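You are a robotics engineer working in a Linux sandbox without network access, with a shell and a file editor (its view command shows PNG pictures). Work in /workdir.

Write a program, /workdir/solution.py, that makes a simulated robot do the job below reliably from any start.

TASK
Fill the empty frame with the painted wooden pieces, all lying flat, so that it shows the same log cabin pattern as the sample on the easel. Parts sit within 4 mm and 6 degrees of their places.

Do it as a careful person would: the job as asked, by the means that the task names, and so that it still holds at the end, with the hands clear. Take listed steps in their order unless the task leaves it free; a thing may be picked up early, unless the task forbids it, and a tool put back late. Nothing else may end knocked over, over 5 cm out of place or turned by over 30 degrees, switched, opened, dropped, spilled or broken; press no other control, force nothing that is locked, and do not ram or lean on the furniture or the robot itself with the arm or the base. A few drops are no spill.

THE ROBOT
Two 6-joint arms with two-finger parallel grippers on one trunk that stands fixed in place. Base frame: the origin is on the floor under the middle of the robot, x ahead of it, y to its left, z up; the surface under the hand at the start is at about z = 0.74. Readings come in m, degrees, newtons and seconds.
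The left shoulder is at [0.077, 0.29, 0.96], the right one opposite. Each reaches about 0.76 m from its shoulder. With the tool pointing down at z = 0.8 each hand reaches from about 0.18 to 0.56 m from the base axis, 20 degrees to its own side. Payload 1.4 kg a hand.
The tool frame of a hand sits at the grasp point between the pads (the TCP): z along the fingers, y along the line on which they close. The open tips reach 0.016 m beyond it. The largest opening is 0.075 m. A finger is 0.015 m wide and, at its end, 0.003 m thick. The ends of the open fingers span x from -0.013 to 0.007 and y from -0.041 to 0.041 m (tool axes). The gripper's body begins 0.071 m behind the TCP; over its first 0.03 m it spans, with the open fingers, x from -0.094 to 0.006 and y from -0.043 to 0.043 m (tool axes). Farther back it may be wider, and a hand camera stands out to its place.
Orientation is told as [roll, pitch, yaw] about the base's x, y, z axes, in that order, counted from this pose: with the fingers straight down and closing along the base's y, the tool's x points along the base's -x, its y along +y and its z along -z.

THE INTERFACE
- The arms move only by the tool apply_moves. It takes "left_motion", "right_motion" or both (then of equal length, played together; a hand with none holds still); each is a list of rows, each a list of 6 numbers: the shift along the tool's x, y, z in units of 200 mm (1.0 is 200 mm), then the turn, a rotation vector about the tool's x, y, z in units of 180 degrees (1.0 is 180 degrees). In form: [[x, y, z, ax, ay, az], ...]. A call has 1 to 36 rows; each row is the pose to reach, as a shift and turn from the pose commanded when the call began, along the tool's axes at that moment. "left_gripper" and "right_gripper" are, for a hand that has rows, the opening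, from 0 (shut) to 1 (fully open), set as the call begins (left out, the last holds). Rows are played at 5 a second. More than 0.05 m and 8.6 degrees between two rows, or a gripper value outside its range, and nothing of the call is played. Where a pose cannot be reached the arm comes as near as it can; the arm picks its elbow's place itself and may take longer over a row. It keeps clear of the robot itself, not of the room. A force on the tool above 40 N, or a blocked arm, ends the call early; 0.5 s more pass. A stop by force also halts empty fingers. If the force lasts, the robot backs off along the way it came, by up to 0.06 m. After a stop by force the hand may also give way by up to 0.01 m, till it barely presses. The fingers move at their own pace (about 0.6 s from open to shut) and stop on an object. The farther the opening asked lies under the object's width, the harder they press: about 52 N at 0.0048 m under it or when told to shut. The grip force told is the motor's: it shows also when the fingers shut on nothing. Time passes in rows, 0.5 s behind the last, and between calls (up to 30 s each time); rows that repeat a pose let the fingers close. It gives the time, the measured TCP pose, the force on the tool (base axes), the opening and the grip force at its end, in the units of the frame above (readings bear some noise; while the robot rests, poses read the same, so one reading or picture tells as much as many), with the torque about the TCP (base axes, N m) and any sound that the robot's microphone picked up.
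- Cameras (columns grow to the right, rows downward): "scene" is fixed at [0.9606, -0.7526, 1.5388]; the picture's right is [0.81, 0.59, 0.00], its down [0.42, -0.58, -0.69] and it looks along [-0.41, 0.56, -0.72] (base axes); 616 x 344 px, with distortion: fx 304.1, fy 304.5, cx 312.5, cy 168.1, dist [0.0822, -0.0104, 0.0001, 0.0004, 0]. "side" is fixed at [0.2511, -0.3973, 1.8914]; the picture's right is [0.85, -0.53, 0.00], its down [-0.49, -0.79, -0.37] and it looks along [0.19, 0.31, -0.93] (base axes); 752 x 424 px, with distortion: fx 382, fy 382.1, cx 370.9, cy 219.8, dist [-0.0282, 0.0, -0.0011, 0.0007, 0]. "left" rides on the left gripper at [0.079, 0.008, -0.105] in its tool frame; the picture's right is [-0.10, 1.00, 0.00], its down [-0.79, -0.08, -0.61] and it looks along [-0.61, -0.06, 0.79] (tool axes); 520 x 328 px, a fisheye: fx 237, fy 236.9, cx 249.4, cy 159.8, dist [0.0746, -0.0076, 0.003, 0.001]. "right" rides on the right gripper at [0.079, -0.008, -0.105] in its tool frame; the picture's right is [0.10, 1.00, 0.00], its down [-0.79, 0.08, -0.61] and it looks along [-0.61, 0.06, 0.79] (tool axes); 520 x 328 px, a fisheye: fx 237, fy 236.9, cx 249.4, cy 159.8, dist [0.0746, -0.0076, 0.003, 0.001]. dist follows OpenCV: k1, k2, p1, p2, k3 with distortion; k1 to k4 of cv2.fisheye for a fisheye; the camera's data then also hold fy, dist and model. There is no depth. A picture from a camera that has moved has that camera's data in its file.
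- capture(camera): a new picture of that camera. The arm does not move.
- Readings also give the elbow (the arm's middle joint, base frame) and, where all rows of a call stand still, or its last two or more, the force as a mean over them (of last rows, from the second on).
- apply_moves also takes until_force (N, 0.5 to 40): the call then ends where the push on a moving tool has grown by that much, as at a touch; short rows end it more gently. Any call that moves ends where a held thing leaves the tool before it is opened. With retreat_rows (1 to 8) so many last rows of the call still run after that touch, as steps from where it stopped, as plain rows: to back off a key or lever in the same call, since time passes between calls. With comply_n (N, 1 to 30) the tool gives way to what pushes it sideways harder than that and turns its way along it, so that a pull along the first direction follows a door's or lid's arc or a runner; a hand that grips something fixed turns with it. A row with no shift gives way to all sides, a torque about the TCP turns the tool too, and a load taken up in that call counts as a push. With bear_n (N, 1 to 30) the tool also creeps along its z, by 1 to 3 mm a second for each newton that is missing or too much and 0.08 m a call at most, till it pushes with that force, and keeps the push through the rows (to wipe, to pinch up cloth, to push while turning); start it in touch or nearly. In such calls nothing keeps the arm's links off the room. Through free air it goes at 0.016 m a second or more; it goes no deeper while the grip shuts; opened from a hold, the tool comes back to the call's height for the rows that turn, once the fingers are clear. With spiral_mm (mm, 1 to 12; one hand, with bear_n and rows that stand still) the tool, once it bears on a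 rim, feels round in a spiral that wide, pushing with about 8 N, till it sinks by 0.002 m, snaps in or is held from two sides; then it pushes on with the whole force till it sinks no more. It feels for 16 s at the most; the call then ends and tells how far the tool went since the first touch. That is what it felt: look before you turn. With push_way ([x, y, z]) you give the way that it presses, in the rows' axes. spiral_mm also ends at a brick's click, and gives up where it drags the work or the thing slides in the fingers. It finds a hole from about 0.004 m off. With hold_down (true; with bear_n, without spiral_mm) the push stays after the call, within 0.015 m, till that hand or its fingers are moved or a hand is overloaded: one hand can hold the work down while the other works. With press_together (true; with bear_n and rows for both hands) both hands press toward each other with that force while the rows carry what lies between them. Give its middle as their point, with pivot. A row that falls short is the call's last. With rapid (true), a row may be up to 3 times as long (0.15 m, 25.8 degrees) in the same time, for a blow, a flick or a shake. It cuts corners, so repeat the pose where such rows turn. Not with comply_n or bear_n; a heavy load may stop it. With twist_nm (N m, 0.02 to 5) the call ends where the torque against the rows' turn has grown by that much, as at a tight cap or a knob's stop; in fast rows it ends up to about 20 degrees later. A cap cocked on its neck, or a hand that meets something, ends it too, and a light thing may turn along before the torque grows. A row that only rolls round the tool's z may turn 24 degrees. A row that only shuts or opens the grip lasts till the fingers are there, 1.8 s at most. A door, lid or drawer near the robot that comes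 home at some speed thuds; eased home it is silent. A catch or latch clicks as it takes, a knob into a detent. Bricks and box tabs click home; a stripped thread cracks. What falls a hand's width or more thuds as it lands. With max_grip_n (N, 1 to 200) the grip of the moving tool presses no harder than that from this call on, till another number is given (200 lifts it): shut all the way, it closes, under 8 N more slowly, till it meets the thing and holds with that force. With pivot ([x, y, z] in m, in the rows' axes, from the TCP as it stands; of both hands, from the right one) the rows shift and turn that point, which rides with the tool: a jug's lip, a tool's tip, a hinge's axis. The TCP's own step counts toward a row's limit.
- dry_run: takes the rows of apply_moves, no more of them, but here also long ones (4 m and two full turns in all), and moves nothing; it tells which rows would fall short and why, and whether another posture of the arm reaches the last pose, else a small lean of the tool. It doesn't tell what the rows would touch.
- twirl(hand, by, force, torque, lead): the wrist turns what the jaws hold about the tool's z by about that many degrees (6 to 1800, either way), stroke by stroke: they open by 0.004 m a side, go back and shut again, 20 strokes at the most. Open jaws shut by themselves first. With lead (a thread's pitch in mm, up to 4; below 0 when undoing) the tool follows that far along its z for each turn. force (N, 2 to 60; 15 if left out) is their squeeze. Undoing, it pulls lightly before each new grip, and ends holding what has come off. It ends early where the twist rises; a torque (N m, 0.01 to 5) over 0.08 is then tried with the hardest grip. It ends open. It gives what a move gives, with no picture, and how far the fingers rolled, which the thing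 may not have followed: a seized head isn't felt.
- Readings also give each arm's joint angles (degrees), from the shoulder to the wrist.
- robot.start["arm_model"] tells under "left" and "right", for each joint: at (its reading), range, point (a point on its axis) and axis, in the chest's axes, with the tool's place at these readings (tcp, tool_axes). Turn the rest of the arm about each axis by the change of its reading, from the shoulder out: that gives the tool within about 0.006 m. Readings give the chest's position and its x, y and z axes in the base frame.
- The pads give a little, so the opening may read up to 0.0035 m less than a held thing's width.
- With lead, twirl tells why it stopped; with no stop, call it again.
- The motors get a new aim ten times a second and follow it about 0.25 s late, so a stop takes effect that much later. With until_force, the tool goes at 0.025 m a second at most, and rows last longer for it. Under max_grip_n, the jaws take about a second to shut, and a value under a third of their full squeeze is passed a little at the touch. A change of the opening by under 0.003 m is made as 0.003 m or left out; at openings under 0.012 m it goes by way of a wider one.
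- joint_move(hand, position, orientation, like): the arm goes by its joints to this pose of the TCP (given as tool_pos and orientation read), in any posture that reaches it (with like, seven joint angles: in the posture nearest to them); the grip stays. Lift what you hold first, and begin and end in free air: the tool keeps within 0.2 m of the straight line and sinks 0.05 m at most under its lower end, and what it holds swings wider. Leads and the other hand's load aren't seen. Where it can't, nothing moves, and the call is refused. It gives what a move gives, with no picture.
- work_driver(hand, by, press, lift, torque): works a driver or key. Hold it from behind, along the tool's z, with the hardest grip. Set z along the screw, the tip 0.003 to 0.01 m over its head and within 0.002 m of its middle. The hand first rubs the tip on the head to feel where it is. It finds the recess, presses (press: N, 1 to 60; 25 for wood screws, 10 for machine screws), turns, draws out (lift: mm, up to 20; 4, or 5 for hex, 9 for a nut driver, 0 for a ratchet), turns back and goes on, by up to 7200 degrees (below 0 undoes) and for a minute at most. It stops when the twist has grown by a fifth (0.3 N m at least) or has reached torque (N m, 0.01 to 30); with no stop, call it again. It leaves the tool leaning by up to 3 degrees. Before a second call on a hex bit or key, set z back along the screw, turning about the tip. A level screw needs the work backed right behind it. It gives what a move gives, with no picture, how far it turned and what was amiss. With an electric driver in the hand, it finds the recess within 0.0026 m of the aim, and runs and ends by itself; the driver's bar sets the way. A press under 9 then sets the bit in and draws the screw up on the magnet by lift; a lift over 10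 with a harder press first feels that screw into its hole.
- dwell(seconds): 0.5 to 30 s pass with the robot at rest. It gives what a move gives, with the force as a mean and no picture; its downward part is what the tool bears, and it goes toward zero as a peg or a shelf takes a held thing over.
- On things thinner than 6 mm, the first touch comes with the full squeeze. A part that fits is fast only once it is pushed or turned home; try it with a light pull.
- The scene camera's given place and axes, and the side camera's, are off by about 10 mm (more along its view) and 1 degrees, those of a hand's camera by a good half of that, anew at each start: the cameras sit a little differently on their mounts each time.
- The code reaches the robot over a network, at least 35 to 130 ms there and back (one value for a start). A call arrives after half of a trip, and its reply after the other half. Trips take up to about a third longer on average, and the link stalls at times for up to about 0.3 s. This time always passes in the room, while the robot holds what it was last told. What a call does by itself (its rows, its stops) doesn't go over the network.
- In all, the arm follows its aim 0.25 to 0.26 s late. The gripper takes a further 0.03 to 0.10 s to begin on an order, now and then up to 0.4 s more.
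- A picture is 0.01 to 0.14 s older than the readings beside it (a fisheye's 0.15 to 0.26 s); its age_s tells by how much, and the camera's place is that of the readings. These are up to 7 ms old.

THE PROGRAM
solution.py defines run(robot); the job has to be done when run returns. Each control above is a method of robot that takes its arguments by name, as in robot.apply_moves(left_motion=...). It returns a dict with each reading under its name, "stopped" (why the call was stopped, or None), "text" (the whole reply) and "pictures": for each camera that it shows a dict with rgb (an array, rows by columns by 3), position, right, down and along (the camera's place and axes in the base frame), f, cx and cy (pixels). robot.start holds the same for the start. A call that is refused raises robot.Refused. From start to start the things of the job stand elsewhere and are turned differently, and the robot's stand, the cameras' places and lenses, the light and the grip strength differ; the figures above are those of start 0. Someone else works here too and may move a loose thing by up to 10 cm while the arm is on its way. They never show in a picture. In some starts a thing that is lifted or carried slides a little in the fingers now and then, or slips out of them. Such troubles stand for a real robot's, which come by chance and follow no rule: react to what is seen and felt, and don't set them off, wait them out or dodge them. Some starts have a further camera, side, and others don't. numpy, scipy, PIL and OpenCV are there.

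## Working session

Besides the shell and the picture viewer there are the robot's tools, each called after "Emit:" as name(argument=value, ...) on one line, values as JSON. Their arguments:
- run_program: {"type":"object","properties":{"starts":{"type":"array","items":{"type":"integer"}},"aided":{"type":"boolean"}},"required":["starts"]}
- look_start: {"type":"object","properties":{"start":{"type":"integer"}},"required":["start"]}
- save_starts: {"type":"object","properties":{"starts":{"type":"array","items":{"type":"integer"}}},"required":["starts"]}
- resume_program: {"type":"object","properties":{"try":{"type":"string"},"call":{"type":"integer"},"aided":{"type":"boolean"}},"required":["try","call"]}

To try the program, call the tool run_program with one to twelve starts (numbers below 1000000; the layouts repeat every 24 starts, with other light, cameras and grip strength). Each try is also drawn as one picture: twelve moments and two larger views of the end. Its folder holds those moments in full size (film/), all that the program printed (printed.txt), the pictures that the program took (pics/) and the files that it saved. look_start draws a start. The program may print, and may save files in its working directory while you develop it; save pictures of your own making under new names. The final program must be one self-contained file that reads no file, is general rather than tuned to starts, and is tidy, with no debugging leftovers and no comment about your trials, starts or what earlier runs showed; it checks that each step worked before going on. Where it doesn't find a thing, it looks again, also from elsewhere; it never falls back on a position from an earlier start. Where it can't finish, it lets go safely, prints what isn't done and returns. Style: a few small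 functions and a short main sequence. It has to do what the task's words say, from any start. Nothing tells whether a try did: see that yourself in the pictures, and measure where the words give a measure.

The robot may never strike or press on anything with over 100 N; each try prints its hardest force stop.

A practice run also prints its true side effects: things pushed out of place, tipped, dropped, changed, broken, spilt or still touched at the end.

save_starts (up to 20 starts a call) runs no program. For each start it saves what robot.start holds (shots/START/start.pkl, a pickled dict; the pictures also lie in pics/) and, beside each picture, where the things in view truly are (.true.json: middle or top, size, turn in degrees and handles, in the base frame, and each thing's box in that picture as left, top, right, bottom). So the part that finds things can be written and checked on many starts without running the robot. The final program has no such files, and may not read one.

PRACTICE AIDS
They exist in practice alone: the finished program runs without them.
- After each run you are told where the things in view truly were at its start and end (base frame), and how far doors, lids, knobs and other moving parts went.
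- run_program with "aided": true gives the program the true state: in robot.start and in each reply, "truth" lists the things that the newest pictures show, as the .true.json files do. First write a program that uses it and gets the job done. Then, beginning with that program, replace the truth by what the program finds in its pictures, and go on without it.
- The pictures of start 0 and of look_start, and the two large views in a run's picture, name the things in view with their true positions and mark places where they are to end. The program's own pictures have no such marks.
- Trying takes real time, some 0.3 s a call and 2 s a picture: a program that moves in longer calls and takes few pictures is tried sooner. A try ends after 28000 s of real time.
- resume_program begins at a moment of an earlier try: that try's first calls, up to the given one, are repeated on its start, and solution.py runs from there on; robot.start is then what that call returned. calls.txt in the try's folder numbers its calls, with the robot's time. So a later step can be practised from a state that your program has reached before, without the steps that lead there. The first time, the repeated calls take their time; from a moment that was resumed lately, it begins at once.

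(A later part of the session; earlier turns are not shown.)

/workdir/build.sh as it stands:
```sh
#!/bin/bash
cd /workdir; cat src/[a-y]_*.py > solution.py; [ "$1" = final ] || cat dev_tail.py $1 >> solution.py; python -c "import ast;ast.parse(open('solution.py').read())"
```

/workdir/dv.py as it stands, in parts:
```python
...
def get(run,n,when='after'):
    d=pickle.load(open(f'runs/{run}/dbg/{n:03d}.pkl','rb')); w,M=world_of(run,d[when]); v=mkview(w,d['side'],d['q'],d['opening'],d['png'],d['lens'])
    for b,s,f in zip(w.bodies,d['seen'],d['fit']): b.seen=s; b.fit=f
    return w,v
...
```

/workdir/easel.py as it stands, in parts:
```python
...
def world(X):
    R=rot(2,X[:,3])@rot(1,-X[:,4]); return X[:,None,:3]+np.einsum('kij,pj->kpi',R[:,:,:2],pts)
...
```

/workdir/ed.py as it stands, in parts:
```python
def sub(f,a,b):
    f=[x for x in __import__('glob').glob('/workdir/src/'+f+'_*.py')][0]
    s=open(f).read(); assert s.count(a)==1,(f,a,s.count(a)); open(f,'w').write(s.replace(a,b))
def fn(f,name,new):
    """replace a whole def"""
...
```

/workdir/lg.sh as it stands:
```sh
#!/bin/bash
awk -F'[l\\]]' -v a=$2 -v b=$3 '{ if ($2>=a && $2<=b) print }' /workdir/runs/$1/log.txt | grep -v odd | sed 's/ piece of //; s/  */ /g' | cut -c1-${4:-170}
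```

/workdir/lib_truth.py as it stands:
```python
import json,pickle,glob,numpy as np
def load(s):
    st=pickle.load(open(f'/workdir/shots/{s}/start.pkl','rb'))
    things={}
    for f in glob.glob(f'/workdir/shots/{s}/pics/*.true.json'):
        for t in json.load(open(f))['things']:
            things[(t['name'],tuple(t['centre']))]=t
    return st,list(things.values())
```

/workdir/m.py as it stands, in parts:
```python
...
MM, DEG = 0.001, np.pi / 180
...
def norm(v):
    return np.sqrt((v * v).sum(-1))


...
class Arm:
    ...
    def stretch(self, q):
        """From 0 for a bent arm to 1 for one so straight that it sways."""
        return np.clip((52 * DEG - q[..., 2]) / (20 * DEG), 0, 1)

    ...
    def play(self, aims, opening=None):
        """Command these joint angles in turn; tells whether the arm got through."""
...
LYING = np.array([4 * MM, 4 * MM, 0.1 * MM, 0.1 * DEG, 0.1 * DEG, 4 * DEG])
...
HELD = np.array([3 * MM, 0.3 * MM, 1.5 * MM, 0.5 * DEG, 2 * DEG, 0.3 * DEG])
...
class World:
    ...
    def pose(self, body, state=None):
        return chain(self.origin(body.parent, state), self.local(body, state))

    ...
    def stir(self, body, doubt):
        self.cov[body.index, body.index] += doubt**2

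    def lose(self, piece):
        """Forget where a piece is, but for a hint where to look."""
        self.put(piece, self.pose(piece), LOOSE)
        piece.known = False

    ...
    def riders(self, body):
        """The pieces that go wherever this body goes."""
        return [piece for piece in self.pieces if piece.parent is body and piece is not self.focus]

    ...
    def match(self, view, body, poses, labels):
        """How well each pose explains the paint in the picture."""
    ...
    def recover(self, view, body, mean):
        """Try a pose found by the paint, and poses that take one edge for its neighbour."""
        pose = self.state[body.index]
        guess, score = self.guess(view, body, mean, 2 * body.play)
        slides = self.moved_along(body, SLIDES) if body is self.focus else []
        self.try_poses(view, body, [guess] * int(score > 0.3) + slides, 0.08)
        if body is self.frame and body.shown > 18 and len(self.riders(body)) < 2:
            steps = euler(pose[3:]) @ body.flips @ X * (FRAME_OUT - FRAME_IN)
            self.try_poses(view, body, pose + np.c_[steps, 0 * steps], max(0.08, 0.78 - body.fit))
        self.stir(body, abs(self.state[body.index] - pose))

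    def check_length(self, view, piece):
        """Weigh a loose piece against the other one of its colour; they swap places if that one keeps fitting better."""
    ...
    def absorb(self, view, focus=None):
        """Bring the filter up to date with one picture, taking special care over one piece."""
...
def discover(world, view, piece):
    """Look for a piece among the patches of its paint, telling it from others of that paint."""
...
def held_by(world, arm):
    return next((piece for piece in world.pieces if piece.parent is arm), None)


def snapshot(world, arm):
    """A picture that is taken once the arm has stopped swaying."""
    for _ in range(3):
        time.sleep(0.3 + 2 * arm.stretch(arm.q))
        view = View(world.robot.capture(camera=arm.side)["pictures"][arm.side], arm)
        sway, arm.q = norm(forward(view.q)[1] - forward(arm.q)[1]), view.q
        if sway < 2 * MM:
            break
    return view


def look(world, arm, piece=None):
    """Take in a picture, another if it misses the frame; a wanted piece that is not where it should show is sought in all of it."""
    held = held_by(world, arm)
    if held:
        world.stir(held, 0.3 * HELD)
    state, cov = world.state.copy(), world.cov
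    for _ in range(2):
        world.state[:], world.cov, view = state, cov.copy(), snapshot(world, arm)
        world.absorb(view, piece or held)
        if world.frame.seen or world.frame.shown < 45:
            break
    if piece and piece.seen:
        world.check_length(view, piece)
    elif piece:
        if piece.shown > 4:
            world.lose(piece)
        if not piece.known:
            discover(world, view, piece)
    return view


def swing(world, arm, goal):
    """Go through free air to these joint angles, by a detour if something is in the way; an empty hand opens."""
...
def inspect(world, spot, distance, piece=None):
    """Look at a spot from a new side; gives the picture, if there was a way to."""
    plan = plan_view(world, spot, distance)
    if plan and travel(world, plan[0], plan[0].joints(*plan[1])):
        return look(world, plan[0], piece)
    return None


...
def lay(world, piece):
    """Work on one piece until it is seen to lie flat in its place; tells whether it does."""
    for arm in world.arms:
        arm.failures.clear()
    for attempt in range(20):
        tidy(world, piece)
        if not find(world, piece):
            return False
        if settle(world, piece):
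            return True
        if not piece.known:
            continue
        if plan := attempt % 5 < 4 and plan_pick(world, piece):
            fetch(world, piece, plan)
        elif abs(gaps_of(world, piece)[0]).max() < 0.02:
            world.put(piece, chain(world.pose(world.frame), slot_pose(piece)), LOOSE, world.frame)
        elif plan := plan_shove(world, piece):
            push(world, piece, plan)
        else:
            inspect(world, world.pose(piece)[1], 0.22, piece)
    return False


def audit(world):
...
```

```bash
cd /workdir && ./lg.sh 028_start17 153 182 150 | grep -v glide | head -90; cat dv.py
```

```text
[c535 l153] look l 0.25s frame 1 0.96 [502.5 15.7] -2.0
[c535 l153] -> seat None gaps [-0.7 0.5 0.8 -0.6 0.5 1.7] roll 0.7 fit 0.91
[c535 l153] examine blue90 mm
[c535 l153] inspect blue90 mm
[c537 l154] look l 0.27s frame 1 0.94 [502.3 16. ] -1.9
[c537 l154] -> inspect True gaps [-0.8 -0.1 0.4 -0.7 -0.1 0.5] roll 0.6 fit 0.88
[c537 l154] -> examine None gaps [-0.8 -0.3 0. -0.8 -0.3 0. ] roll 0.0 fit 0.88
[c537 l154] -> lay True gaps [-0.8 -0.3 0. -0.8 -0.3 0. ] roll 0.0 fit 0.88
[c537 l154] lay pink126 mm
[c537 l154] inspect pink126 mm
[c539 l155] look l 0.28s frame 1 0.94 [502.3 16.1] -1.9
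[c539 l155] -> inspect True
[c539 l155] inspect pink126 mm
[c541 l156] look l 0.25s frame 1 0.95 [502.3 16. ] -1.9
[c541 l156] -> inspect True
[c541 l156] inspect pink126 mm
[c543 l157] look l 0.23s frame 1 0.94 [502.3 16.1] -1.8
[c543 l157] -> inspect True
[c543 l157] inspect pink126 mm
[c545 l158] look l 0.24s frame 1 0.94 [502.3 16.1] -1.8
[c545 l158] -> inspect True
[c545 l158] inspect pink126 mm
[c547 l159] look l 0.28s frame 1 0.95 [502.3 16.2] -1.8
[c547 l159] -> inspect True
[c547 l159] inspect pink126 mm
[c549 l160] look l 0.27s frame 1 0.93 [502.2 16.1] -1.8
[c549 l160] -> inspect True
[c549 l160] inspect pink126 mm
[c551 l161] look l 0.31s frame 1 0.95 [502.2 16.2] -1.8
[c551 l161] -> inspect True
[c551 l161] inspect pink126 mm
[c553 l162] look l 0.29s frame 1 0.94 [502.2 16.2] -1.8
[c553 l162] -> inspect True
[c553 l162] inspect pink126 mm
[c555 l163] look l 0.31s frame 1 0.95 [502.2 16.2] -1.8
[c555 l163] -> inspect True
[c555 l163] inspect pink126 mm
[c557 l164] look l 0.29s frame 1 0.93 [502.2 16.2] -1.8
[c557 l164] -> inspect True
[c557 l164] inspect pink126 mm
[c559 l165] look l 0.26s frame 1 0.95 [502.2 16.2] -1.8
[c559 l165] -> inspect True
[c559 l165] inspect pink126 mm
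[c561 l166] look l 0.27s frame 1 0.94 [502.2 16.2] -1.8
[c561 l166] -> inspect True
[c561 l166] inspect pink126 mm
[c563 l167] look l 0.28s frame 1 0.95 [502.2 16.3] -1.8
[c563 l167] -> inspect True
[c563 l167] inspect pink126 mm
[c565 l168] look l 0.29s frame 1 0.95 [502.2 16.2] -1.8
[c565 l168] -> inspect True
[c565 l168] inspect pink126 mm
[c567 l169] look l 0.30s frame 1 0.94 [502.2 16.3] -1.8
[c567 l169] -> inspect True
[c567 l169] inspect pink126 mm
[c569 l170] look l 0.30s frame 1 0.94 [502.2 16.2] -1.8
[c569 l170] -> inspect True
[c569 l170] inspect pink126 mm
[c571 l171] look l 0.29s frame 1 0.92 [502.2 16.3] -1.8
[c571 l171] -> inspect True
[c571 l171] inspect pink126 mm
[c573 l172] look l 0.29s frame 1 0.94 [502.2 16.2] -1.8
[c573 l172] -> inspect True
[c573 l172] inspect pink126 mm
[c575 l173] look l 0.28s frame 1 0.94 [502.2 16.3] -1.8
[c575 l173] -> inspect True
[c575 l173] inspect pink126 mm
[c577 l174] look l 0.29s frame 1 0.93 [502.2 16.2] -1.8
[c577 l174] -> inspect True
[c577 l174] -> lay False
[c577 l174] audit
[c577 l174] inspect
[c579 l175] look l 0.29s frame 1 0.90 [502.2 16.3] -1.8
[c579 l175] -> inspect True
[c579 l175] inspect
[c581 l176] look l 0.29s frame 1 0.85 [502.1 16.2] -1.8
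[c581 l176] -> inspect True
[c581 l176] inspect
[c585 l177] look r 0.30s frame 1 0.95 [502.1 16.2] -1.8
[c585 l177] -> inspect True
[c585 l177] inspect
[c588 l178] look r 0.33s frame 1 0.88 [501.9 16.2] -1.8
[c588 l178] -> inspect True
[c588 l178] -> audit ['pink126 mm', 'purple piece of 126 mm', 'cream piece of 162 mm', 'teal piece of 162 mm']
[c588 l178] lay pink126 mm
[c588 l178] inspect pink126 mm
[c590 l179] look r 0.35s frame 1 0.95 [502. 16.2] -1.8
[c590 l179] -> inspect True
[c590 l179] find pink126 mm
[c590 l179] inspect pink126 mm
from off import *
def world_of(run,snap):
    M=pickle.load(open(f'runs/{run}/dbg/map.pkl','rb')); rb=Rb(); rb.start=load(0)[0]; w=World(rb)
    w.sample=M['sample']; w.easel=easel_boxes(w.sample); w.table=M['table'].astype(np.float32)
    for a,g in zip(w.arms,M['mounts']): a.given_mount=g
    restore(w,snap if snap is not None else M['snap']); return w,M
def restore(w,s):
    w.state[:]=s['state']; w.cov=s['cov'].astype(float)
    for b,(par,k,play) in zip(w.bodies,s['b']): b.parent={None:None,'frame':w.frame,'right':w.arms[0],'left':w.arms[1]}[par]; b.known=k; b.play=play
    for a,x in zip(w.arms,s['arms']): a.q,a.q_seen,a.opening,a.balance,a.friction,a.sag,a.aim=x
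def mkview(w,side,q,opening,png,lens):
    v=View.__new__(View); v.arm=w.arms[side=='left']; v.q=q; v.opening=opening; v.rgb=cv2.imdecode(png,1); v.size=np.array(v.rgb.shape[1::-1]); v.focal,v.centre,v.lens=lens; v.label(); return v
def get(run,n,when='after'):
    d=pickle.load(open(f'runs/{run}/dbg/{n:03d}.pkl','rb')); w,M=world_of(run,d[when]); v=mkview(w,d['side'],d['q'],d['opening'],d['png'],d['lens'])
    for b,s,f in zip(w.bodies,d['seen'],d['fit']): b.seen=s; b.fit=f
    return w,v
def show(run,ns,cols=3,sc=1.25,when='after',raw=False,crop=None):
    ims=[]
    for n in ns:
        w,v=get(run,n,when)
        if raw:
            for b in w.bodies: b.known=False
        im=overlay(w,v,sc)
        if crop: im=im[int(crop[1]*sc):int(crop[3]*sc),int(crop[0]*sc):int(crop[2]*sc)].copy()
        cv2.putText(im,str(n),(4,18),0,.6,(255,255,0),2); ims.append(im)
    tile(ims,cols)
if __name__=='__main__':
    ns=list(map(int,sys.argv[2:])); show(sys.argv[1],ns,3 if len(ns)>4 else 2,1.0 if len(ns)>4 else 1.4)
```

```bash
cd /workdir && export OMP_NUM_THREADS=1 OPENBLAS_NUM_THREADS=1; python dv.py 028_start17 155 156 157 158 178 179; python - <<'P'
from dv import *
for n in (154,155,156,157,160,174,178,179,180,181):
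    w,v=get('028_start17',n)
    p=[x for x in w.pieces if str(x).startswith('pink piece of 126')][0]
    print(n,p.known,p.seen,'%.2f'%p.fit,np.round(w.state[p.index[:3]]/MM),np.round(w.state[p.index[3:]]/DEG),p.play[2])
P
```

```text
154 True False 0.08 [572.  15. 749.] [ 0. -0. 88.] 0.0001
155 True False 0.00 [572.  15. 749.] [ 0. -0. 88.] 0.0001
156 True False 0.00 [572.  15. 749.] [ 0. -0. 88.] 0.0001
157 True False 0.00 [572.  15. 749.] [ 0. -0. 88.] 0.0001
160 True False 0.00 [572.  15. 749.] [ 0. -0. 88.] 0.0001
174 True False 0.00 [572.  15. 749.] [ 0. -0. 88.] 0.0001
178 True False 0.00 [572.  15. 749.] [ 0. -0. 88.] 0.0001
179 True False 0.25 [572.  15. 749.] [ 0. -0. 88.] 0.0001
180 False False 0.00 [572.  15. 749.] [ 0. -0. 88.] 0.004
181 False False 0.00 [572.  15. 749.] [ 0. -0. 88.] 0.004
```

View /workdir/v/a.png

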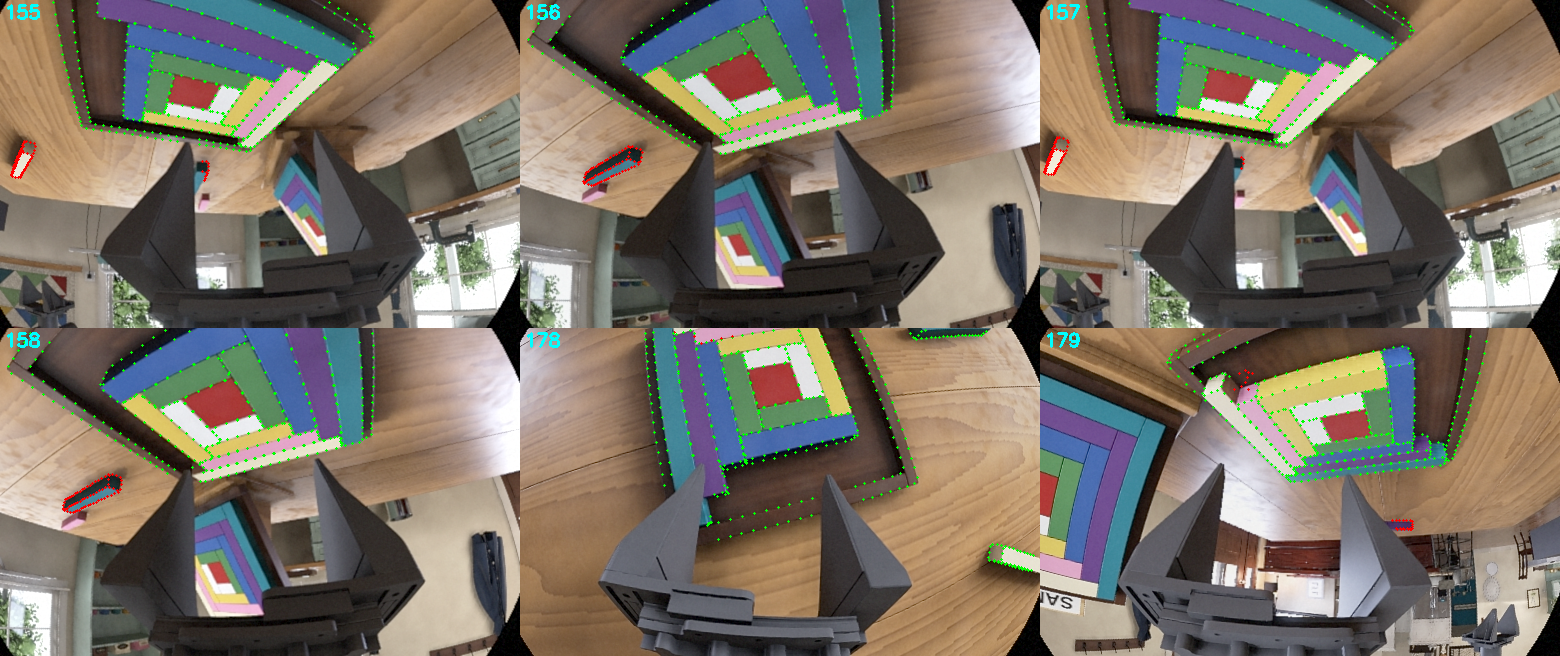

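```bash
cd /workdir && ./lg.sh 028_start17 35 46 190 | head -70; cat rp.py; cat t19.py
```

```text
[c162 l35] look r 0.28s frame 1 0.92 [497.7 15.6] -2.2 held 1 0.81 [-39.6 -0.1 -33.1] [ -0.1 19.7 179.9]
[c162 l35] -> pick True
[c162 l35] seat right pink108 mm short 0
[c164 l36] look r 0.28s frame 1 0.95 [497.9 18.1] -1.9 held 1 0.81 [-39.4 -0.1 -33. ] [ -0.1 19.9 179.8]
[c165 l36] glide [ 0.6 8.5 -30.9] miss [-0.5 -0.7 -1.3] [-0.4 0.4 -0.1] dq [0.02, 0.41, -0.71, 0.75, 0.28, 0.06] 
[c166 l37] look r 0.15s frame 1 0.93 [497.9 17.9] -1.9 held 1 0.85 [-39.4 -0.1 -32.9] [ -0. 20. 179.7]
[c167 l37] glide [ 0.2 1.8 -14.3] miss [-1.1 -1.3 -5.5] [-0.4 0.3 -0.2] dq [-0.01, 0.33, 0.44, -0.38, 0.27, 0.14] 
[c168 l37] glide [1.1 1.3 5.5] miss [ 2.4 -0.3 5.1] [ 0.1 -0.4 -0.1] dq [-0.09, -0.16, -0.82, 0.59, 0.08, -0.01] 
[c169 l37] glide [-2.4 0.3 -5.1] miss [-1. 0.2 -2.2] [-0.1 0.3 0.1] dq [0.04, 0.39, -0.31, 0.28, -0.07, -0.04] 
[c170 l37] glide [8.7 7. 2.2] miss [ 0.9 -0.3 0.3] [-0. -0.1 0. ] dq [-0.05, 0.15, -0.38, 0.14, 0.04, -0.08] 
[c172 l37] glide [ 0. 0. 18.] miss [ 6.4 1.5 18.2] [ 0.5 -1.7 -0. ] dq [-0.07, -0.43, -2.95, 1.64, 0.04, -0.02] 
[c173 l37] glide [ 0. 0. 30.] miss [-3.6 -1.9 -2.3] [-0.1 0. 0.1] dq [-0.06, 0.64, -0.99, 0.45, 0.04, -0.19] 
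[c174 l38] look r 0.27s frame 1 0.63 [507.5 16.1] -1.7
[c174 l38] -> seat None gaps [ 1.6 -1.8 -1.2 1. -1.8 -2.4] roll 1.4 fit 0.91
[c174 l38] examine pink108 mm
[c174 l38] inspect pink108 mm
[c178 l39] look l 0.33s frame 0 0.39 [507.6 16.2] -1.8
[c178 l39] -> inspect True gaps [10.6 0.3 -0.2 9.2 0.3 0.2] roll 0.4 fit 0.80
[c178 l39] -> examine None gaps [10.5 0.2 -0. 9.2 0.2 0. ] roll 0.0 fit 0.80
[c178 l39] push pink108 mm left in lean 24 [17.4 0. -0. ]
[c180 l40] look l 0.30s frame 1 0.75 [508.9 16. ] -1.9
[c181 l40] shut [0.0, 0.075]
[c181 l40] glide [ -3.6 0.1 -40.9] miss [ 0.2 0.2 -0.6] [ 0. -0. 0.2] dq [0.0, 0.12, -0.07, -0.03, -0.11, -0.15] 
[c182 l41] look l 0.32s frame 1 0.76 [509.1 16. ] -1.9
[c183 l41] shut [0.0, 0.075]
[c183 l41] glide [ -0.9 -0.3 -17.7] miss [-0.1 -0.5 0.5] [-0.3 -0.2 -0.1] dq [0.01, -0.33, 0.61, -0.6, 0.19, -0.02] 
[c184 l41] glide [19.6 -0.1 -0.5] miss [-9.3 -1. -2.8] [ 0.2 1.9 -0.5] dq [-0.35, -0.27, 0.54, 1.39, 0.88, -0.22] 
[c185 l41] glide [-8. 0.2 20. ] miss [-0.3 0.8 -1.6] [ 0.1 -0. 0.1] dq [0.02, -0.01, 0.41, -0.35, -0.11, -0.04] 
[c186 l41] glide [ 0. 0. 30.] miss [ 0.7 0.6 -2.7] [0.1 0.2 0.1] dq [0.09, 0.53, -0.46, 0.15, 0.03, 0.02] 
[c187 l42] look l 0.35s frame 1 0.78 [509.6 16.1] -2.0
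[c187 l42] -> push None
[c187 l42] examine pink108 mm
[c187 l42] inspect pink108 mm
[c189 l43] look l 0.29s frame 1 0.77 [509.4 16. ] -2.0
[c189 l43] -> inspect True gaps [7.3 1.8 2.2 8.3 1.8 1.4] roll -2.2 fit 0.72
[c189 l43] -> examine None gaps [11. -0.5 0. 11.1 -0.5 0. ] roll -0.0 fit 0.72
[c189 l43] push pink108 mm left in lean 24 [19.1 -0. 0. ]
[c191 l44] look l 0.31s frame 1 0.80 [509.4 15.7] -2.0
[c192 l44] shut [0.0, 0.075]
[c192 l44] glide [ -4.8 -5.8 -40.5] miss [-0.5 -0.9 0.1] [-0.3 0.2 -0.2] dq [0.01, -0.02, -0.05, 0.11, 0.41, 0.07] 
[c193 l45] look l 0.30s frame 1 0.77 [509.4 15.7] -2.1
[c194 l45] shut [0.0, 0.075]
[c194 l45] glide [ 0.6 1.3 -18.6] miss [ 0.3 -0.4 2.1] [-0.3 -0.2 0.1] dq [0.03, -0.37, 0.3, -0.26, 0.13, -0.16] 
[c195 l45] glide [18.5 -0.2 -2. ] miss [-9.9 -1. -4.4] [ 0.2 2.1 -0.3] dq [-0.37, -0.06, 0.43, 1.46, 0.89, -0.4] 
[c196 l45] glide [-8. 0.3 20. ] miss [ 0.2 0.4 -0.7] [-0.1 -0.2 -0.2] dq [0.05, -0.24, 0.69, -0.68, 0.06, 0.2] 
[c197 l45] glide [ 0. 0. 30.] miss [ 0.3 1.6 -2. ] [0.1 0.1 0.1] dq [0.14, 0.11, 0.22, -0.19, -0.01, 0.07] 
[c198 l46] look l 0.35s frame 1 0.80 [509.8 16.1] -2.1
[c198 l46] -> push None gaps [10.8 -0.6 -0.3 10.8 -0.6 0.4] roll -0.9 fit 0.85
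[c198 l46] examine pink108 mm
[c198 l46] inspect pink108 mm
from dv import *
from t15 import focus_looks,named
import os
def replay(run,upto=999,hook=None,remap=True):
    w,M=world_of(run,None); last=M['snap']; F={n:(name,ctx) for n,name,ctx in focus_looks(run)}
    if remap:
        w2=World(w.robot)
        for a,b in zip(w2.arms,w.arms): a.given_mount=b.given_mount; a.q=b.q
        w=w2; make_map(w,[mkview(w,*v) for v in M['views']])
    n=0
    while n<upto and os.path.exists(f'runs/{run}/dbg/{n+1:03d}.pkl'):
        n+=1; d=pickle.load(open(f'runs/{run}/dbg/{n:03d}.pkl','rb')); s=d['before']; new=[]; old_w,_=world_of(run,s)
        for a,x in zip(w.arms,s['arms']): a.q,a.opening=x[0],x[2]
        for b,(par,k,play),old in zip(w.bodies,s['b'],last['b']):
            P={None:None,'frame':w.frame,'right':w.arms[0],'left':w.arms[1]}[par]; x=s['state'][b.index].copy(); ch=abs(x-last['state'][b.index])
            play=None if play is None else LYING if np.allclose(play,LYING) else play
            if k and par==old[0] and play is LYING and old[2] is not None and not np.allclose(old[2],LYING) and ch[:2].max()<3*MM:
                if b.known and not w.flatten(b): w.state[b.index[2:5]]=x[2:5]; b.play=LYING
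            elif k and (par!=old[0] or b is not w.frame and ch.max()>1e-9 and (ch[:2].max()>3*MM or not np.allclose(old[2],play))) or k and not b.known:
                w.put(b,chain(w.origin(P),(euler(x[3:]),x[:3])),play,P); new.append(b)
            elif k and b.known: w.stir(b,np.sqrt(np.maximum(np.diag(s['cov'])[b.index]-np.diag(last['cov'])[b.index],0)))
            if not k and not (b.known and b.parent is w.frame): b.known=False; b.parent=None
        v=mkview(w,d['side'],d['q'],d['opening'],d['png'],d['lens']); f=named(w,F[n][0]) if n in F else None; w.absorb(v,f); last=d['after']
        if hook: hook(w,v,n,new,f,F.get(n,(0,''))[1])
    return w,v
def gaps(w,p): return (gaps_of(w,p)[0][:,:2]/MM).ravel()
if __name__=='__main__':
  for run,top in [x.split(':') for x in sys.argv[1:]]:
    hist={}; ff=[]; jumps=[]; lastf=[None]; unseen=[]; t=time.process_time()
    def hook(w,v,n,new,f,ctx):
        if w.frame.shown>4: ff.append(w.frame.fit)
        x=w.state[w.frame.index[:2]]
        if lastf[0] is not None and norm(x-lastf[0])>3*MM: jumps.append((n,(x/MM).round().tolist(),round(float(w.frame.fit),2)))
        lastf[0]=x
        if ctx=='seat' and not w.frame.seen: unseen.append(n)
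        if f and f.parent is w.frame: g=gaps(w,f); hist.setdefault(f,[]).append('%s%s%.0f,%.0f'%('|' if f in new else '',ctx[0] if f.fit>.75 else ctx[0].upper(),g[[0,2]].mean(),g[[1,3]].mean()))
    w,v=replay(run,int(top),hook=hook); print(run,'frame fit',np.percentile(ff,[5,25,50]),'jumps',jumps,'unseen',unseen,'cpu %.0f'%(time.process_time()-t))
    for b,h in hist.items():
        if len(h)>2: print('  ',COLOURS[b.colour],round(2*b.half[0]/MM),' '.join(h),'end',gaps(w,b).round(1))
from dv import *
import re
for run in sorted(glob.glob('runs/'+sys.argv[1]+'_*')):
    run=run[5:]; L=open(f'runs/{run}/log.txt').read().split('\n'); L=[l for l in L if ' odd ' not in l]; w,M=world_of(run,None); out=[]; tot=0
    for i,l in enumerate(L):
        mm=re.match(r'\[c(\d+) l(\d+)\]\s+look (.) \S+ frame (\d) (\S+)',l)
        if not mm or float(mm[5])==0: continue
        tot+=1
        if float(mm[5])>.6: continue
        n=int(mm[2]); d=pickle.load(open(f'runs/{run}/dbg/{n:03d}.pkl','rb')); restore(w,d['before']); v=mkview(w,d['side'],d['q'],d['opening'],d['png'],d['lens']); w.focus=None
        w.align_alone(v,[w.frame],(2,))
        if w.frame.shown>18: out.append('%d%s:%s(%.0f,%s,e%.0f)'%(n,mm[3],mm[5],w.frame.shown,'g' if 'glide' in L[i-1] else 's',d['q'][2]/DEG))
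    print(run,tot,*out)
```

```bash
cd /workdir && sed -n 168,180p runs/028_start17/calls.txt | cut -c1-400; ls runs/028_start17 runs/028_start17/pics | head -30; python - <<'P'
from dv import *
import glob
for run,n in (('028_start17',38),('028_start17',37),('027_start11',123),('028_start11',123)):
    try:
        d=pickle.load(open(f'runs/{run}/dbg/{n:03d}.pkl','rb')); print(run,n,d['side'],np.round(d['q']/DEG,1))
    except Exception as e: print(e)
P
```

```text
168 266.9 s apply_moves
169 268.9 s apply_moves
170 272.7 s apply_moves
171 273.9 s apply_moves
172 277.6 s apply_moves
173 281.8 s apply_moves
174 284.2 s capture
175 289.3 s apply_moves
176 290.1 s joint_move
177 294.7 s apply_moves
178 295.1 s capture
179 298.0 s apply_moves
180 298.4 s capture
runs/028_start17:
calls.txt
dbg
film
film.png
glides.pkl
log.txt
pics
printed.txt
solution.py

runs/028_start17/pics:
000_left.json
000_left.png
000_right.json
000_right.png
000_scene.json
000_scene.png
000_side.json
000_side.png
004_right.json
004_right.png
007_right.json
007_right.png
008_right.json
008_right.png
010_right.json
010_right.png
012_right.json
012_right.png
028_start17 38 right [ 21.1  69.4  30.7  64.1 -17.7 111.7]
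028_start17 37 right [ 21.   67.4  45.4  53.6 -17.4 111.8]
027_start11 123 left [  -4.    63.    68.6   33.6   43.3 -106.9]
028_start11 123 left [-47.1  37.4  91.1  38.8  -1.7 -15.8]
```

```bash
cd /workdir && cat runs/028_start17/pics/004_right.json | cut -c1-600; echo; python - <<'P'
import glob,json,re,numpy as np,os
for run in sorted(glob.glob('runs/02[678]_*')):
    calls=[l.split() for l in open(run+'/calls.txt') if re.match(r'\d+ ',l)]
    caps=[(int(c[0]),float(c[1])) for c in calls if c[3]=='capture']
    groups=[]; 
    for n,t in caps:
        if groups and groups[-1][-1][0]==n-1: groups[-1].append((n,t))
        else: groups.append([(n,t)])
    files=sorted(glob.glob(run+'/pics/*.json'))
    for g in groups:
        if len(g)>1:
            ps=[]
            for n,t in g:
                f=glob.glob(f'{run}/pics/{n:03d}_*.json')
                if f: ps.append(np.array(json.load(open(f[0]))['position']))
            print(run[5:],g[0][0],[round(b[1]-a[1],1) for a,b in zip(g,g[1:])],[round(1000*np.linalg.norm(b-a),1) for a,b in zip(ps,ps[1:])], len(ps))
P
```

```text
{"position": [0.1619, -0.4617, 1.0775], "right": [0.7641, 0.6451, 0.0022], "down": [0.5607, -0.6658, 0.4923], "along": [0.3191, -0.3749, -0.8704], "f": 237.0, "cx": 249.4, "cy": 159.8, "fy": 236.9, "dist": [0.0746, -0.0076, 0.003, 0.001], "model": "fisheye", "age_s": 0.208}

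027_start0 29 [0.4] [] 0
027_start1 29 [0.4] [] 1
027_start1 36 [0.4] [] 1
027_start1 101 [2.1] [] 1
027_start1 127 [1.5] [] 1
027_start1 168 [1.0] [] 0
027_start10 33 [0.3] [] 0
027_start10 212 [0.4] [] 0
027_start11 47 [0.4] [] 1
027_start11 171 [1.3] [] 0
027_start11 232 [1.6] [] 0
027_start11 310 [1.9] [] 1
027_start11 492 [0.8] [] 1
027_start12 18 [0.3] [] 1
027_start14 709 [0.4] [] 1
027_start15 237 [1.2] [] 1
027_start7 35 [0.3] [] 1
027_start7 117 [0.4] [] 0
027_start7 329 [2.0] [] 1
027_start7 355 [2.0] [] 0
027_start8 6 [0.4] [] 1
027_start8 134 [1.1] [] 1
027_start8 223 [0.4] [] 0
028_start11 6 [0.4] [] 1
028_start11 369 [0.4, 0.4] [] 0
028_start16 6 [0.4] [] 1
028_start16 42 [0.4] [] 1
028_start17 6 [0.4] [] 1
028_start17 220 [0.8] [] 0
028_start17 390 [2.8] [] 0
028_start17 399 [1.5] [] 1
028_start17 587 [0.4] [] 0
028_start22 150 [0.9] [] 1
028_start26 33 [0.3] [] 1
028_start27 10 [0.4] [] 1
028_start27 123 [2.6] [] 1
028_start29 10 [0.4] [] 1
028_start29 19 [0.4] [] 1
028_start33 51 [2.4] [] 1
028_start33 77 [0.4] [] 1
028_start33 88 [2.1] [] 0
028_start33 120 [2.4] [] 0
028_start33 280 [0.6] [] 1
028_start37 29 [0.4] [] 0
028_start37 377 [1.4] [] 1
028_start37 400 [0.4] [] 0
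028_start37 502 [0.4] [] 0
028_start37 510 [0.5] [] 0
028_start37 650 [0.4] [] 1
028_start37 672 [0.8] [] 1
028_start37 677 [0.4] [] 1
028_start42 12 [0.4] [] 1
028_start44 59 [2.3] [] 0
028_start44 228 [0.4] [] 1
```

```bash
cd /workdir && export OMP_NUM_THREADS=1 OPENBLAS_NUM_THREADS=1; cat off.py | head -30; cat ed.py; cat > t24.py <<'P'
from dv import *
run=sys.argv[1]; k=int(sys.argv[2])
for n in map(int,sys.argv[3:]):
    out=[]
    for seed in range(10):
        w,v=get(run,n,'before'); w.rng=np.random.default_rng(seed)
        for b in w.bodies:
            if b.play is not None and np.allclose(b.play,LYING): b.play=LYING
        w.absorb(v,w.pieces[k] if k>=0 else None); out.append('%.0f,%.0f(%.2f,%.0f)'%(*(w.state[w.frame.index[:2]]/MM),w.frame.fit,w.frame.shown))
    print(n,*out)
P
python t24.py 028_start17 9 38 39 40 41
```

```text
import pickle,glob,sys,time as _t
import numpy as np
from lib_truth import load
def src(parts):
    return ''.join(open(f).read() for f in sorted(glob.glob('/workdir/src/[%s]_*.py'%parts)))
open('/workdir/m.py','w').write(src('a-y'))
from m import *
import m
np.set_printoptions(precision=2,suppress=True,linewidth=200)
RUNS={0:'012',2:'013',6:'013',9:'013',13:'013',15:'013',20:'013',23:'013'}
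class Rb: pass
def survey_views(s):
    rb=Rb(); rb.start=load(s)[0]; w=World(rb); V=[]; G=[]
    for tag,h,r,pic in pickle.load(open(f'runs/{RUNS[s]}_start{s}/log.pkl','rb')):
        a=w.arms[h=='left']; a.read(r); (V if tag=='survey' else G).append(View(pic,a))
    return w,V,G
PAL=np.array([[0,0,255],[255,255,255],[0,170,0],[0,230,255],[255,60,0],[220,150,255],[160,0,120],[170,220,220],[160,160,0],[20,40,70],[90,130,170],[0,0,0]],np.uint8)
def overlay(w,v,sc=1.5):
    im=cv2.resize((255*(v.rgb[:,:,::-1]/255.)**0.7).astype(np.uint8),None,fx=sc,fy=sc,interpolation=cv2.INTER_CUBIC)
    for b in w.bodies:
        if b.known:
            rows=w.edges_in_sight(v,[b])[0]
            if len(rows):
              for u in w.edge_pixels(v,w.state[None],rows,w.edges[rows,0])[0]: cv2.circle(im,tuple(int(x) for x in (u+0.5)*sc),1,(0,255,0) if b.seen else (0,0,255),-1)
    return im
def tile(ims,n,f='v/a.png'):
    ims=list(ims)+[ims[0]*0]*(-len(ims)%n); cv2.imwrite(f,np.vstack([np.hstack(ims[i:i+n]) for i in range(0,len(ims),n)]))
def compare(w,s,verbose=False):
    T=load(s%24)[1]; A=[];B=[];dy=[];miss=[]
    for t in T:
def sub(f,a,b):
    f=[x for x in __import__('glob').glob('/workdir/src/'+f+'_*.py')][0]
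    s=open(f).read(); assert s.count(a)==1,(f,a,s.count(a)); open(f,'w').write(s.replace(a,b))
def fn(f,name,new):
    """replace a whole def"""
    import re
    f=[x for x in __import__('glob').glob('/workdir/src/'+f+'_*.py')][0]
    L=open(f).read().split('\n'); i=[k for k,l in enumerate(L) if re.match(r'\s*def '+name+r'\(',l)]; assert len(i)==1,(name,i); i=i[0]
    ind=len(L[i])-len(L[i].lstrip()); j=i+1
    while j<len(L) and (not L[j].strip() or len(L[j])-len(L[j].lstrip())>ind): j+=1
    while not L[j-1].strip(): j-=1
    if not new:
        while j<len(L) and not L[j].strip(): j+=1
    open(f,'w').write('\n'.join(L[:i]+(new.strip('\n').split('\n') if new else [])+L[j:]))
38 508,16(0.63,39) 506,17(0.67,43) 491,19(0.44,44) 506,17(0.69,45) 505,17(0.86,44) 491,19(0.44,44) 506,17(0.67,42) 506,17(0.68,44) 508,16(0.63,40) 506,17(0.72,43)
39 498,17(0.90,44) 498,17(0.89,44) 498,17(0.90,44) 498,17(0.90,44) 498,17(0.90,44) 498,17(0.90,44) 498,17(0.90,44) 498,17(0.91,44) 498,17(0.90,44) 498,17(0.90,44)
40 509,16(0.75,40) 509,16(0.75,40) 509,16(0.75,40) 509,16(0.75,40) 509,16(0.75,40) 509,16(0.75,40) 509,16(0.75,40) 509,16(0.75,40) 509,16(0.75,40) 509,16(0.75,40)
41 509,16(0.76,36) 509,16(0.76,36) 509,16(0.76,36) 509,16(0.76,36) 509,16(0.76,36) 509,16(0.76,36) 509,16(0.76,36) 509,16(0.76,36) 509,16(0.76,36) 509,16(0.76,36)
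```

```bash
cd /workdir && ./lg.sh 028_start33 7 25 150 | grep -v "shut" | sed 's/ dq .*\] / /' | head -80; echo; ./lg.sh 028_start37 58 62 190
```

```text
[c72 l7] look l 0.29s frame 1 0.88 [538.7 -0.2] -0.7 held 1 0.73 [-44.7 -0.1 -33.2] [ 0.2 -8.7 -0.6]
[c73 l7] glide [ -4.1 -1. -42.5] miss [-1. 0.5 -1.6] [ 0.2 0.3 -0.1] 
[c75 l7] glide [ 0. 0. 18.] miss [ 1.9 0.5 -2. ] [-0. -0.2 0.2] 
[c76 l7] glide [ 0. 0. 30.] miss [ 1.3 0.3 -0.6] [-0.2 -0.2 0.1] 
[c78 l8] look l 0.26s frame 1 0.90 [539. -0.4] -0.7
[c78 l8] -> rest None
[c78 l8] pick left teal180 mm tilt 0 roll 0 along -72
[c80 l9] look l 0.20s frame 0 0.00 [539.1 -0.3] -0.7
[c81 l9] glide [ -3.4 -4.6 -35.7] miss [-0.8 1.6 -0.2] [ 0.2 0.3 -0.1] 
[c82 l10] look l 0.05s frame 0 0.00 [539.1 -0.3] -0.7
[c83 l10] glide [ 1.1 -1.5 -18. ] miss [-1.1 2.1 -0.1] [ 0.2 0.4 -0.1] 
[c85 l10] glide [ 0. 0. 50.] miss [ 0.3 -0.3 0.2] [ 0.2 0.1 -0. ] 
[c86 l11] look l 0.11s frame 0 0.00 [539.1 -0.3] -0.7 held 1 0.89 [ 72.9 -0. -15.8] [-0.1 -0.4 0. ]
[c86 l11] -> pick True
[c86 l11] seat left teal180 mm short 0
[c89 l12] look l 0.26s frame 1 0.92 [539.1 -0.3] -0.7 held 1 0.81 [ 73.4 -0.2 -16.7] [-0.1 -0.5 0. ]
[c90 l12] glide [ 6.6 -3.7 -27.4] miss [-1.5 1.4 -1.8] [ 0.1 -0.1 0. ] 
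[c91 l13] look l 0.25s frame 1 0.78 [539.2 -0.4] -0.7 held 1 0.72 [ 73.1 -0.3 -17.2] [-0.1 -0.3 -0. ]
[c92 l13] glide [ 3.3 -1.1 -13.1] miss [ -1.6 0.8 -10.2] [0.3 0.7 0.1] 
[c93 l13] glide [ 1.6 -0.8 10.2] miss [ 3.7 -2.4 11.4] [-0.4 -1. 0. ] 
[c94 l13] glide [ -3.7 2.4 -11.4] miss [-1.6 0.7 -6.3] [0.2 0.7 0.1] 
[c95 l13] glide [ 0. 0. 40.] miss [-6.7 2.8 -2.4] [ 0.2 0.4 -0. ] 
[c95 l13] -> seat None
[c95 l13] seat left teal180 mm short 0
[c97 l14] look l 0.26s frame 1 0.90 [539.2 -0.5] -0.7 held 1 0.67 [ 73.4 -0.3 -17.3] [-0.1 -0.9 -0.1]
[c98 l14] glide [ 8.6 -3.4 -18.1] miss [-4.7 1.6 -3.3] [0. 0.3 0. ] 
[c99 l15] look l 0.26s frame 1 0.91 [539.2 -0.5] -0.7 held 1 0.72 [ 73.6 -0.3 -17. ] [-0.2 -1.4 -0.2]
[c100 l15] glide [ 4.3 -1.4 -12.5] miss [-4.4 2. -2.2] [-0. -0. -0.] 
[c101 l15] glide [ 4.4 -2. 2.2] miss [-0.7 -0.3 10. ] [-0.4 -1. -0.1] 
[c102 l15] glide [ 0.7 0.3 -10. ] miss [-7.2 3.3 -9.6] [0.4 0.7 0.1] 
[c103 l15] glide [ 0. 0. 40.] miss [-3.4 1.4 1.2] [-0.2 -0.4 0. ] 
[c103 l15] -> seat None
[c103 l15] rest left teal180 mm
[c105 l16] look l 0.22s frame 1 0.80 [539.2 -0.5] -0.7 held 1 0.80 [ 73.8 -0.4 -16.2] [-0.2 -1.9 -0.2]
[c106 l16] glide [ 2.6 -2.8 -46.4] miss [-3.5 2. -3.3] [0.7 0.7 0. ] 
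[c108 l16] glide [ 0. 0. 18.] miss [ 2.2 -1.7 1.4] [-0.4 -0.3 0.1] 
[c109 l16] glide [ 0. 0. 30.] miss [ 1.4 -0.5 0.7] [-0.2 -0.1 0.1] 
[c110 l17] look l 0.25s frame 1 0.68 [539.3 -0.6] -0.7
[c110 l17] -> rest None
[c110 l17] pick left teal180 mm tilt 10 roll 0 along -38
[c112 l18] look l 0.13s frame 1 0.84 [539.3 -0.6] -0.7
[c113 l18] glide [ 1.4 -1.9 -33.7] miss [-1. 0.9 -0.4] [0.5 0.2 0.1] 
[c114 l19] look l 0.25s frame 1 0.74 [539.3 -0.6] -0.7
[c115 l19] glide [ 0.5 -0.2 -18.2] miss [-1.1 1.4 -0.6] [ 0.4 0.3 -0.2] 
[c117 l19] glide [ 0. 0. 50.] miss [0. 0.5 0.9] [-0.1 -0.2 -0.1] 
[c118 l20] look l 0.14s frame 1 0.85 [539.4 -0.6] -0.7 held 1 0.92 [ 35.6 -0. -23.3] [-0. 10.2 0.1]
[c118 l20] -> pick True
[c118 l20] seat left teal180 mm short 0
[c121 l21] look l 0.30s frame 1 0.92 [539.3 -0.6] -0.7 held 1 0.75 [ 35.6 -0. -23.4] [-0. 9.8 0.1]
[c122 l21] glide [ -1.5 2.9 -32. ] miss [ -4.4 2.1 -10.6] [0.7 1.4 0.1] 
[c123 l22] look l 0.25s frame 1 0.87 [539.3 -0.6] -0.7 held 1 0.82 [ 35.8 -0.1 -22.5] [-0.1 9.4 -0. ]
[c124 l22] glide [ 4.1 -1.7 -4.8] miss [-3.4 0.9 -1.8] [0.3 0.8 0. ] 
[c125 l22] glide [ 3.4 -0.9 1.8] miss [ 3.3 -1.7 4.2] [-0.3 -0.8 -0. ] 
[c126 l22] glide [-3.3 1.7 -4.2] miss [-3.2 0.8 -7.4] [0.1 0.6 0. ] 
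[c127 l22] glide [ 0. 0. 40.] miss [ 1. -0.6 -1. ] [-0.1 -0.2 -0. ] 
[c127 l22] -> seat None
[c127 l22] seat left teal180 mm short 0
[c129 l23] look l 0.16s frame 1 0.90 [539.3 -0.7] -0.7 held 1 0.66 [ 35.2 -0.2 -22.7] [ 0.2 8.7 -0.2]
[c130 l23] glide [ 6.9 -2. -21.5] miss [-2.5 1.3 -9.5] [0.3 1.1 0.1] 
[c131 l24] look l 0.15s frame 1 0.90 [539.3 -0.7] -0.7 held 1 0.77 [ 35.6 -0.3 -22.8] [ 0.2 8.1 -0.3]
[c132 l24] glide [ 2.3 -1.4 -5.5] miss [-1.7 0.7 -3.9] [0.3 0.3 0. ] 
[c133 l24] glide [ 1.7 -0.7 3.9] miss [-1.3 0.6 -5. ] [0.3 0.2 0. ] 
[c134 l24] glide [ 1.3 -0.6 5. ] miss [ 2.4 -1. 2.1] [-0.1 -0.5 -0. ] 
[c135 l24] glide [ 5.2 8.4 -2.1] miss [-7.4 -1.3 -7.4] [-0.2 1. -0.2] 
[c136 l24] glide [ 5.8 1.3 -1.9] miss [-4.2 -2.5 -2.7] [-0.3 1.1 -0. ] 
[c138 l24] glide [ 0. 0. 18.] miss [0.7 0.3 0. ] [-0.1 -0.1 -0. ] 
[c139 l24] glide [ 0. 0. 30.] miss [ 0.9 -0. -0.9] [ 0. -0. 0.1] 
[c140 l25] look l 0.16s frame 1 0.91 [539.6 -0.5] -0.7
[c140 l25] -> seat None gaps [ 0. -0.5 0.2 0. 0. -0.7] roll 1.1 fit 0.90
[c140 l25] examine teal180 mm
[c140 l25] inspect teal180 mm

[c228 l58] look l 0.19s frame 0 0.00 [513.4 -70.5] -0.1 held 1 0.84 [ 13.6 0. -26.5] [ 0. -29.4 180. ]
[c228 l58] -> pick True
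[c228 l58] seat left green72 mm short 0
[c230 l59] look l 0.42s frame 1 0.79 [513.3 -70.4] -0.1 held 1 0.44 [ 13.6 0.1 -26.7] [ 0. -29.1 180.1]
[c231 l59] glide [ 2.1 -0.6 -21.6] miss [-3.2 2.4 -4.8] [0.2 0.5 0.1] dq [0.01, -0.2, 1.35, -0.57, 0.14, -0.12] 
[c232 l60] look l 0.38s frame 1 0.79 [513.3 -70.4] -0.0 held 0 0.43 [ 13.6 0. -26.8] [ 0. -29.1 180.1]
[c233 l60] glide [ 2.9 -1.7 -9.6] miss [-5.1 2.7 -3.3] [ 0.7 0.9 -0.1] dq [-0.12, -0.05, 0.6, 0.64, 0.07, -0.06] 
[c234 l60] glide [ 5.1 -2.7 3.3] miss [ 2.7 -0.9 2.6] [-0.5 -0.4 0.1] dq [0.15, -0.09, -0.31, -0.17, 0.1, -0.0] 
[c235 l60] glide [-2.7 0.9 -2.6] miss [-3.8 1.5 -3.1] [ 0.4 0.6 -0.1] dq [-0.12, -0.02, 0.58, 0.21, 0.08, -0.03] 
[c236 l60] glide [ 0. 0. 40.] miss [ 0.8 1.5 -2.9] [ 0.1 0.1 -0.1] dq [0.18, 0.18, 0.33, -0.45, 0.07, 0.23] 
[c236 l60] -> seat None
[c236 l60] rest left green72 mm
[c238 l61] look l 0.33s frame 1 0.80 [513.5 -70.3] -0.1 held 1 0.76 [ 13.6 0. -27.2] [ 0. -29.6 180.1]
[c239 l61] glide [ 3. -1. -48.2] miss [-2.8 2.4 -2.7] [ 0.6 0.5 -0.1] dq [-0.05, 0.23, 0.15, 0.48, -0.17, 0.17] 
[c241 l61] glide [ 0. 0. 18.] miss [ 0.9 -0.7 1.4] [-0.3 -0.4 0.1] dq [-0.0, -0.28, 0.2, -0.42, -0.01, -0.09] 
[c242 l61] glide [ 0. 0. 30.] miss [ 1.8 -0.6 2.9] [-0.3 -0.4 -0. ] dq [0.1, -0.31, -0.17, 0.07, 0.05, 0.11] 
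[c243 l62] look l 0.35s frame 1 0.79 [513.8 -70.4] -0.1
[c243 l62] -> rest None
[c243 l62] pick right green72 mm tilt 10 roll 0 along -29
```

```bash
cd /workdir && export OMP_NUM_THREADS=1 OPENBLAS_NUM_THREADS=1; python - <<'P'
from ed import *
fn('h','look','''
def look(world, arm, piece=None):
    """Take in a picture, another if the frame is missed or jumps; a piece that does not show where it should is sought in all of it."""
    held, frame = held_by(world, arm), world.frame
    if held:
        world.stir(held, 0.3 * HELD)
    state, cov, q_seen = world.state.copy(), world.cov, arm.q_seen
    for pause in (0.3, 3):
        world.state[:], world.cov, arm.q_seen = state, cov.copy(), q_seen
        view = snapshot(world, arm, pause)
        world.absorb(view, piece or held)
        if (frame.seen or frame.shown < 25) and norm((world.state - state)[frame.index[:2]]) < 5 * MM:
            break
    if piece and piece.seen:
        world.check_length(view, piece)
    elif piece:
        if piece.shown > 4:
            world.lose(piece)
        if not piece.known:
            discover(world, view, piece)
    return view
''')
sub('h','def snapshot(world, arm):','def snapshot(world, arm, pause=0.3):')
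sub('h','time.sleep(0.3 + 2 * arm.stretch(arm.q))','time.sleep(pause + 2 * arm.stretch(arm.q))')
sub('e','body.shown > 18 and len(self.riders(body)) < 2:','body.shown > 18 and (len(self.riders(body)) < 2 or body.fit < 0.6):')
sub('h','''            inspect(world, world.pose(piece)[1], 0.22, piece)
    return False''','''            inspect(world, world.pose(piece)[1], 0.22, piece)
            if not piece.seen:
                world.lose(piece)
    return False''')
P
cat mk.sh; time ./mk.sh 2>&1 | tail -30
```

```text
#!/bin/bash
cd /workdir; ./build.sh; python -c "import off"; (python mock.py 0 1 2 3 4 5 6 7 8 9 10 11 > m1.txt 2>&1 &  python mock.py 12 13 14 15 16 17 18 19 20 21 22 23 > m2.txt 2>&1; wait); cat m1.txt m2.txt | sed -E 's/ (...[0-9]+):RS\b//g; s/ cre162:R?Sn\b//' | cut -c1-300
0 t977 cpu7 cre144:~-40/0RS pin108:~40/17RS tea162:~-50/0RS
1 t1144 cpu13 tea180:~0/-22RS cre144:RS110nnn pin108:S90nnn yel72:S70nn whi36:S50nn tea162:~0/-12S
2 t1063 cpu9 cre144:S50nn pur144:~-20/11RS pin108:S30n red36:~0/50R<4>S gre54:~0/12RS
3 t834 cpu6 red36:~-0/-40RS tea162:~-20/-11S
4 t903 cpu7 red36:~0/30S
5 t936 cpu7 pin108:~-50/8RS gre72:~-50/0RS red36:~0/30S whi54:~10/-12RS cre162:~-40/0RSn
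6 t1287 cpu12 cre144:(52)d~40/9RS70nn pur144:~-50/0RS pin108:~-40/0RS40n yel72:RS20n yel90:(52)d~-20/-11RS
7 t1129 cpu10 cre144:S50nn pin108:RS30n whi36:~50/0RS blu90:(60)d~-30/19S
8 t1154 cpu12 cre144:S100nnn pin108:S90nnn blu108:~50/0RS yel72:S40n whi36:RS20n pur126:~40/17RS
9 t1234 cpu12 tea180:~-40/-17RS cre144:S100nnn pin108:~0/-12RS60nn blu108:(60)d~40/9RS yel72:~10/-12S70nn whi36:~10/12RS30n
10 t823 cpu6 pin108:~30/19<2>S
11 t1164 cpu13 cre144:S90nnn pin108:RS60nn yel72:S50nn whi36:RS30n red36:~-0/-40RS whi54:(52)dS cre162:~-40/0RSn
12 t1045 cpu10 cre144:S50nn pin108:S40n blu108:~40/0RS gre72:~10/-12RS red36:~-0/-20S yel90:~0/-12RS
13 t988 cpu9 cre144:S50nn pur126:(60)d~-40/0RS
14 t1202 cpu11 cre144:RS70nn pur144:~-10/-12RS pin108:S60nn yel72:RS40n whi36:S20n yel90:~-20/-11RS
15 t906 cpu7 cre144:~50/-8RS gre72:(60)d~-50/0RS red36:~-0/-30S whi54:~-40/0RS gre54:(52)dS blu90:~-50/14RS
16 t1173 cpu11 cre144:S80nn pin108:~40/9RS60nn yel72:S40n gre72:~-10/-12RS whi36:~-50/0RS20n pur126:~-40/0RS
17 t1006 cpu8 cre144:S40n pin126:~20/11RS tea162:~0/-12S
18 t982 cpu8 blu108:~-10/-12RS whi36:(60)d~-50/-8RS red36:~0/40RS whi54:~0/-22S
19 t951 cpu7 cre144:~-50/-8RS30n gre72:~-50/0RS
20 t1320 cpu14 cre144:S130nnnn pin108:S110nnn yel72:RS90nnn whi36:~-50/0RS80nn
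21 t825 cpu6 blu108:~0/12S red36:~-0/-20S tea162:~-20/-11S
22 t984 cpu7 blu90:~-20/-21S pin126:~-0/-22RS
23 t1098 cpu8 tea180:<-10>RS red36:~-0/-50RS whi54:~50/0RS tea162:~-40/0RS
real	1m56.876s
user	3m42.964s
sys	0m0.701s
```

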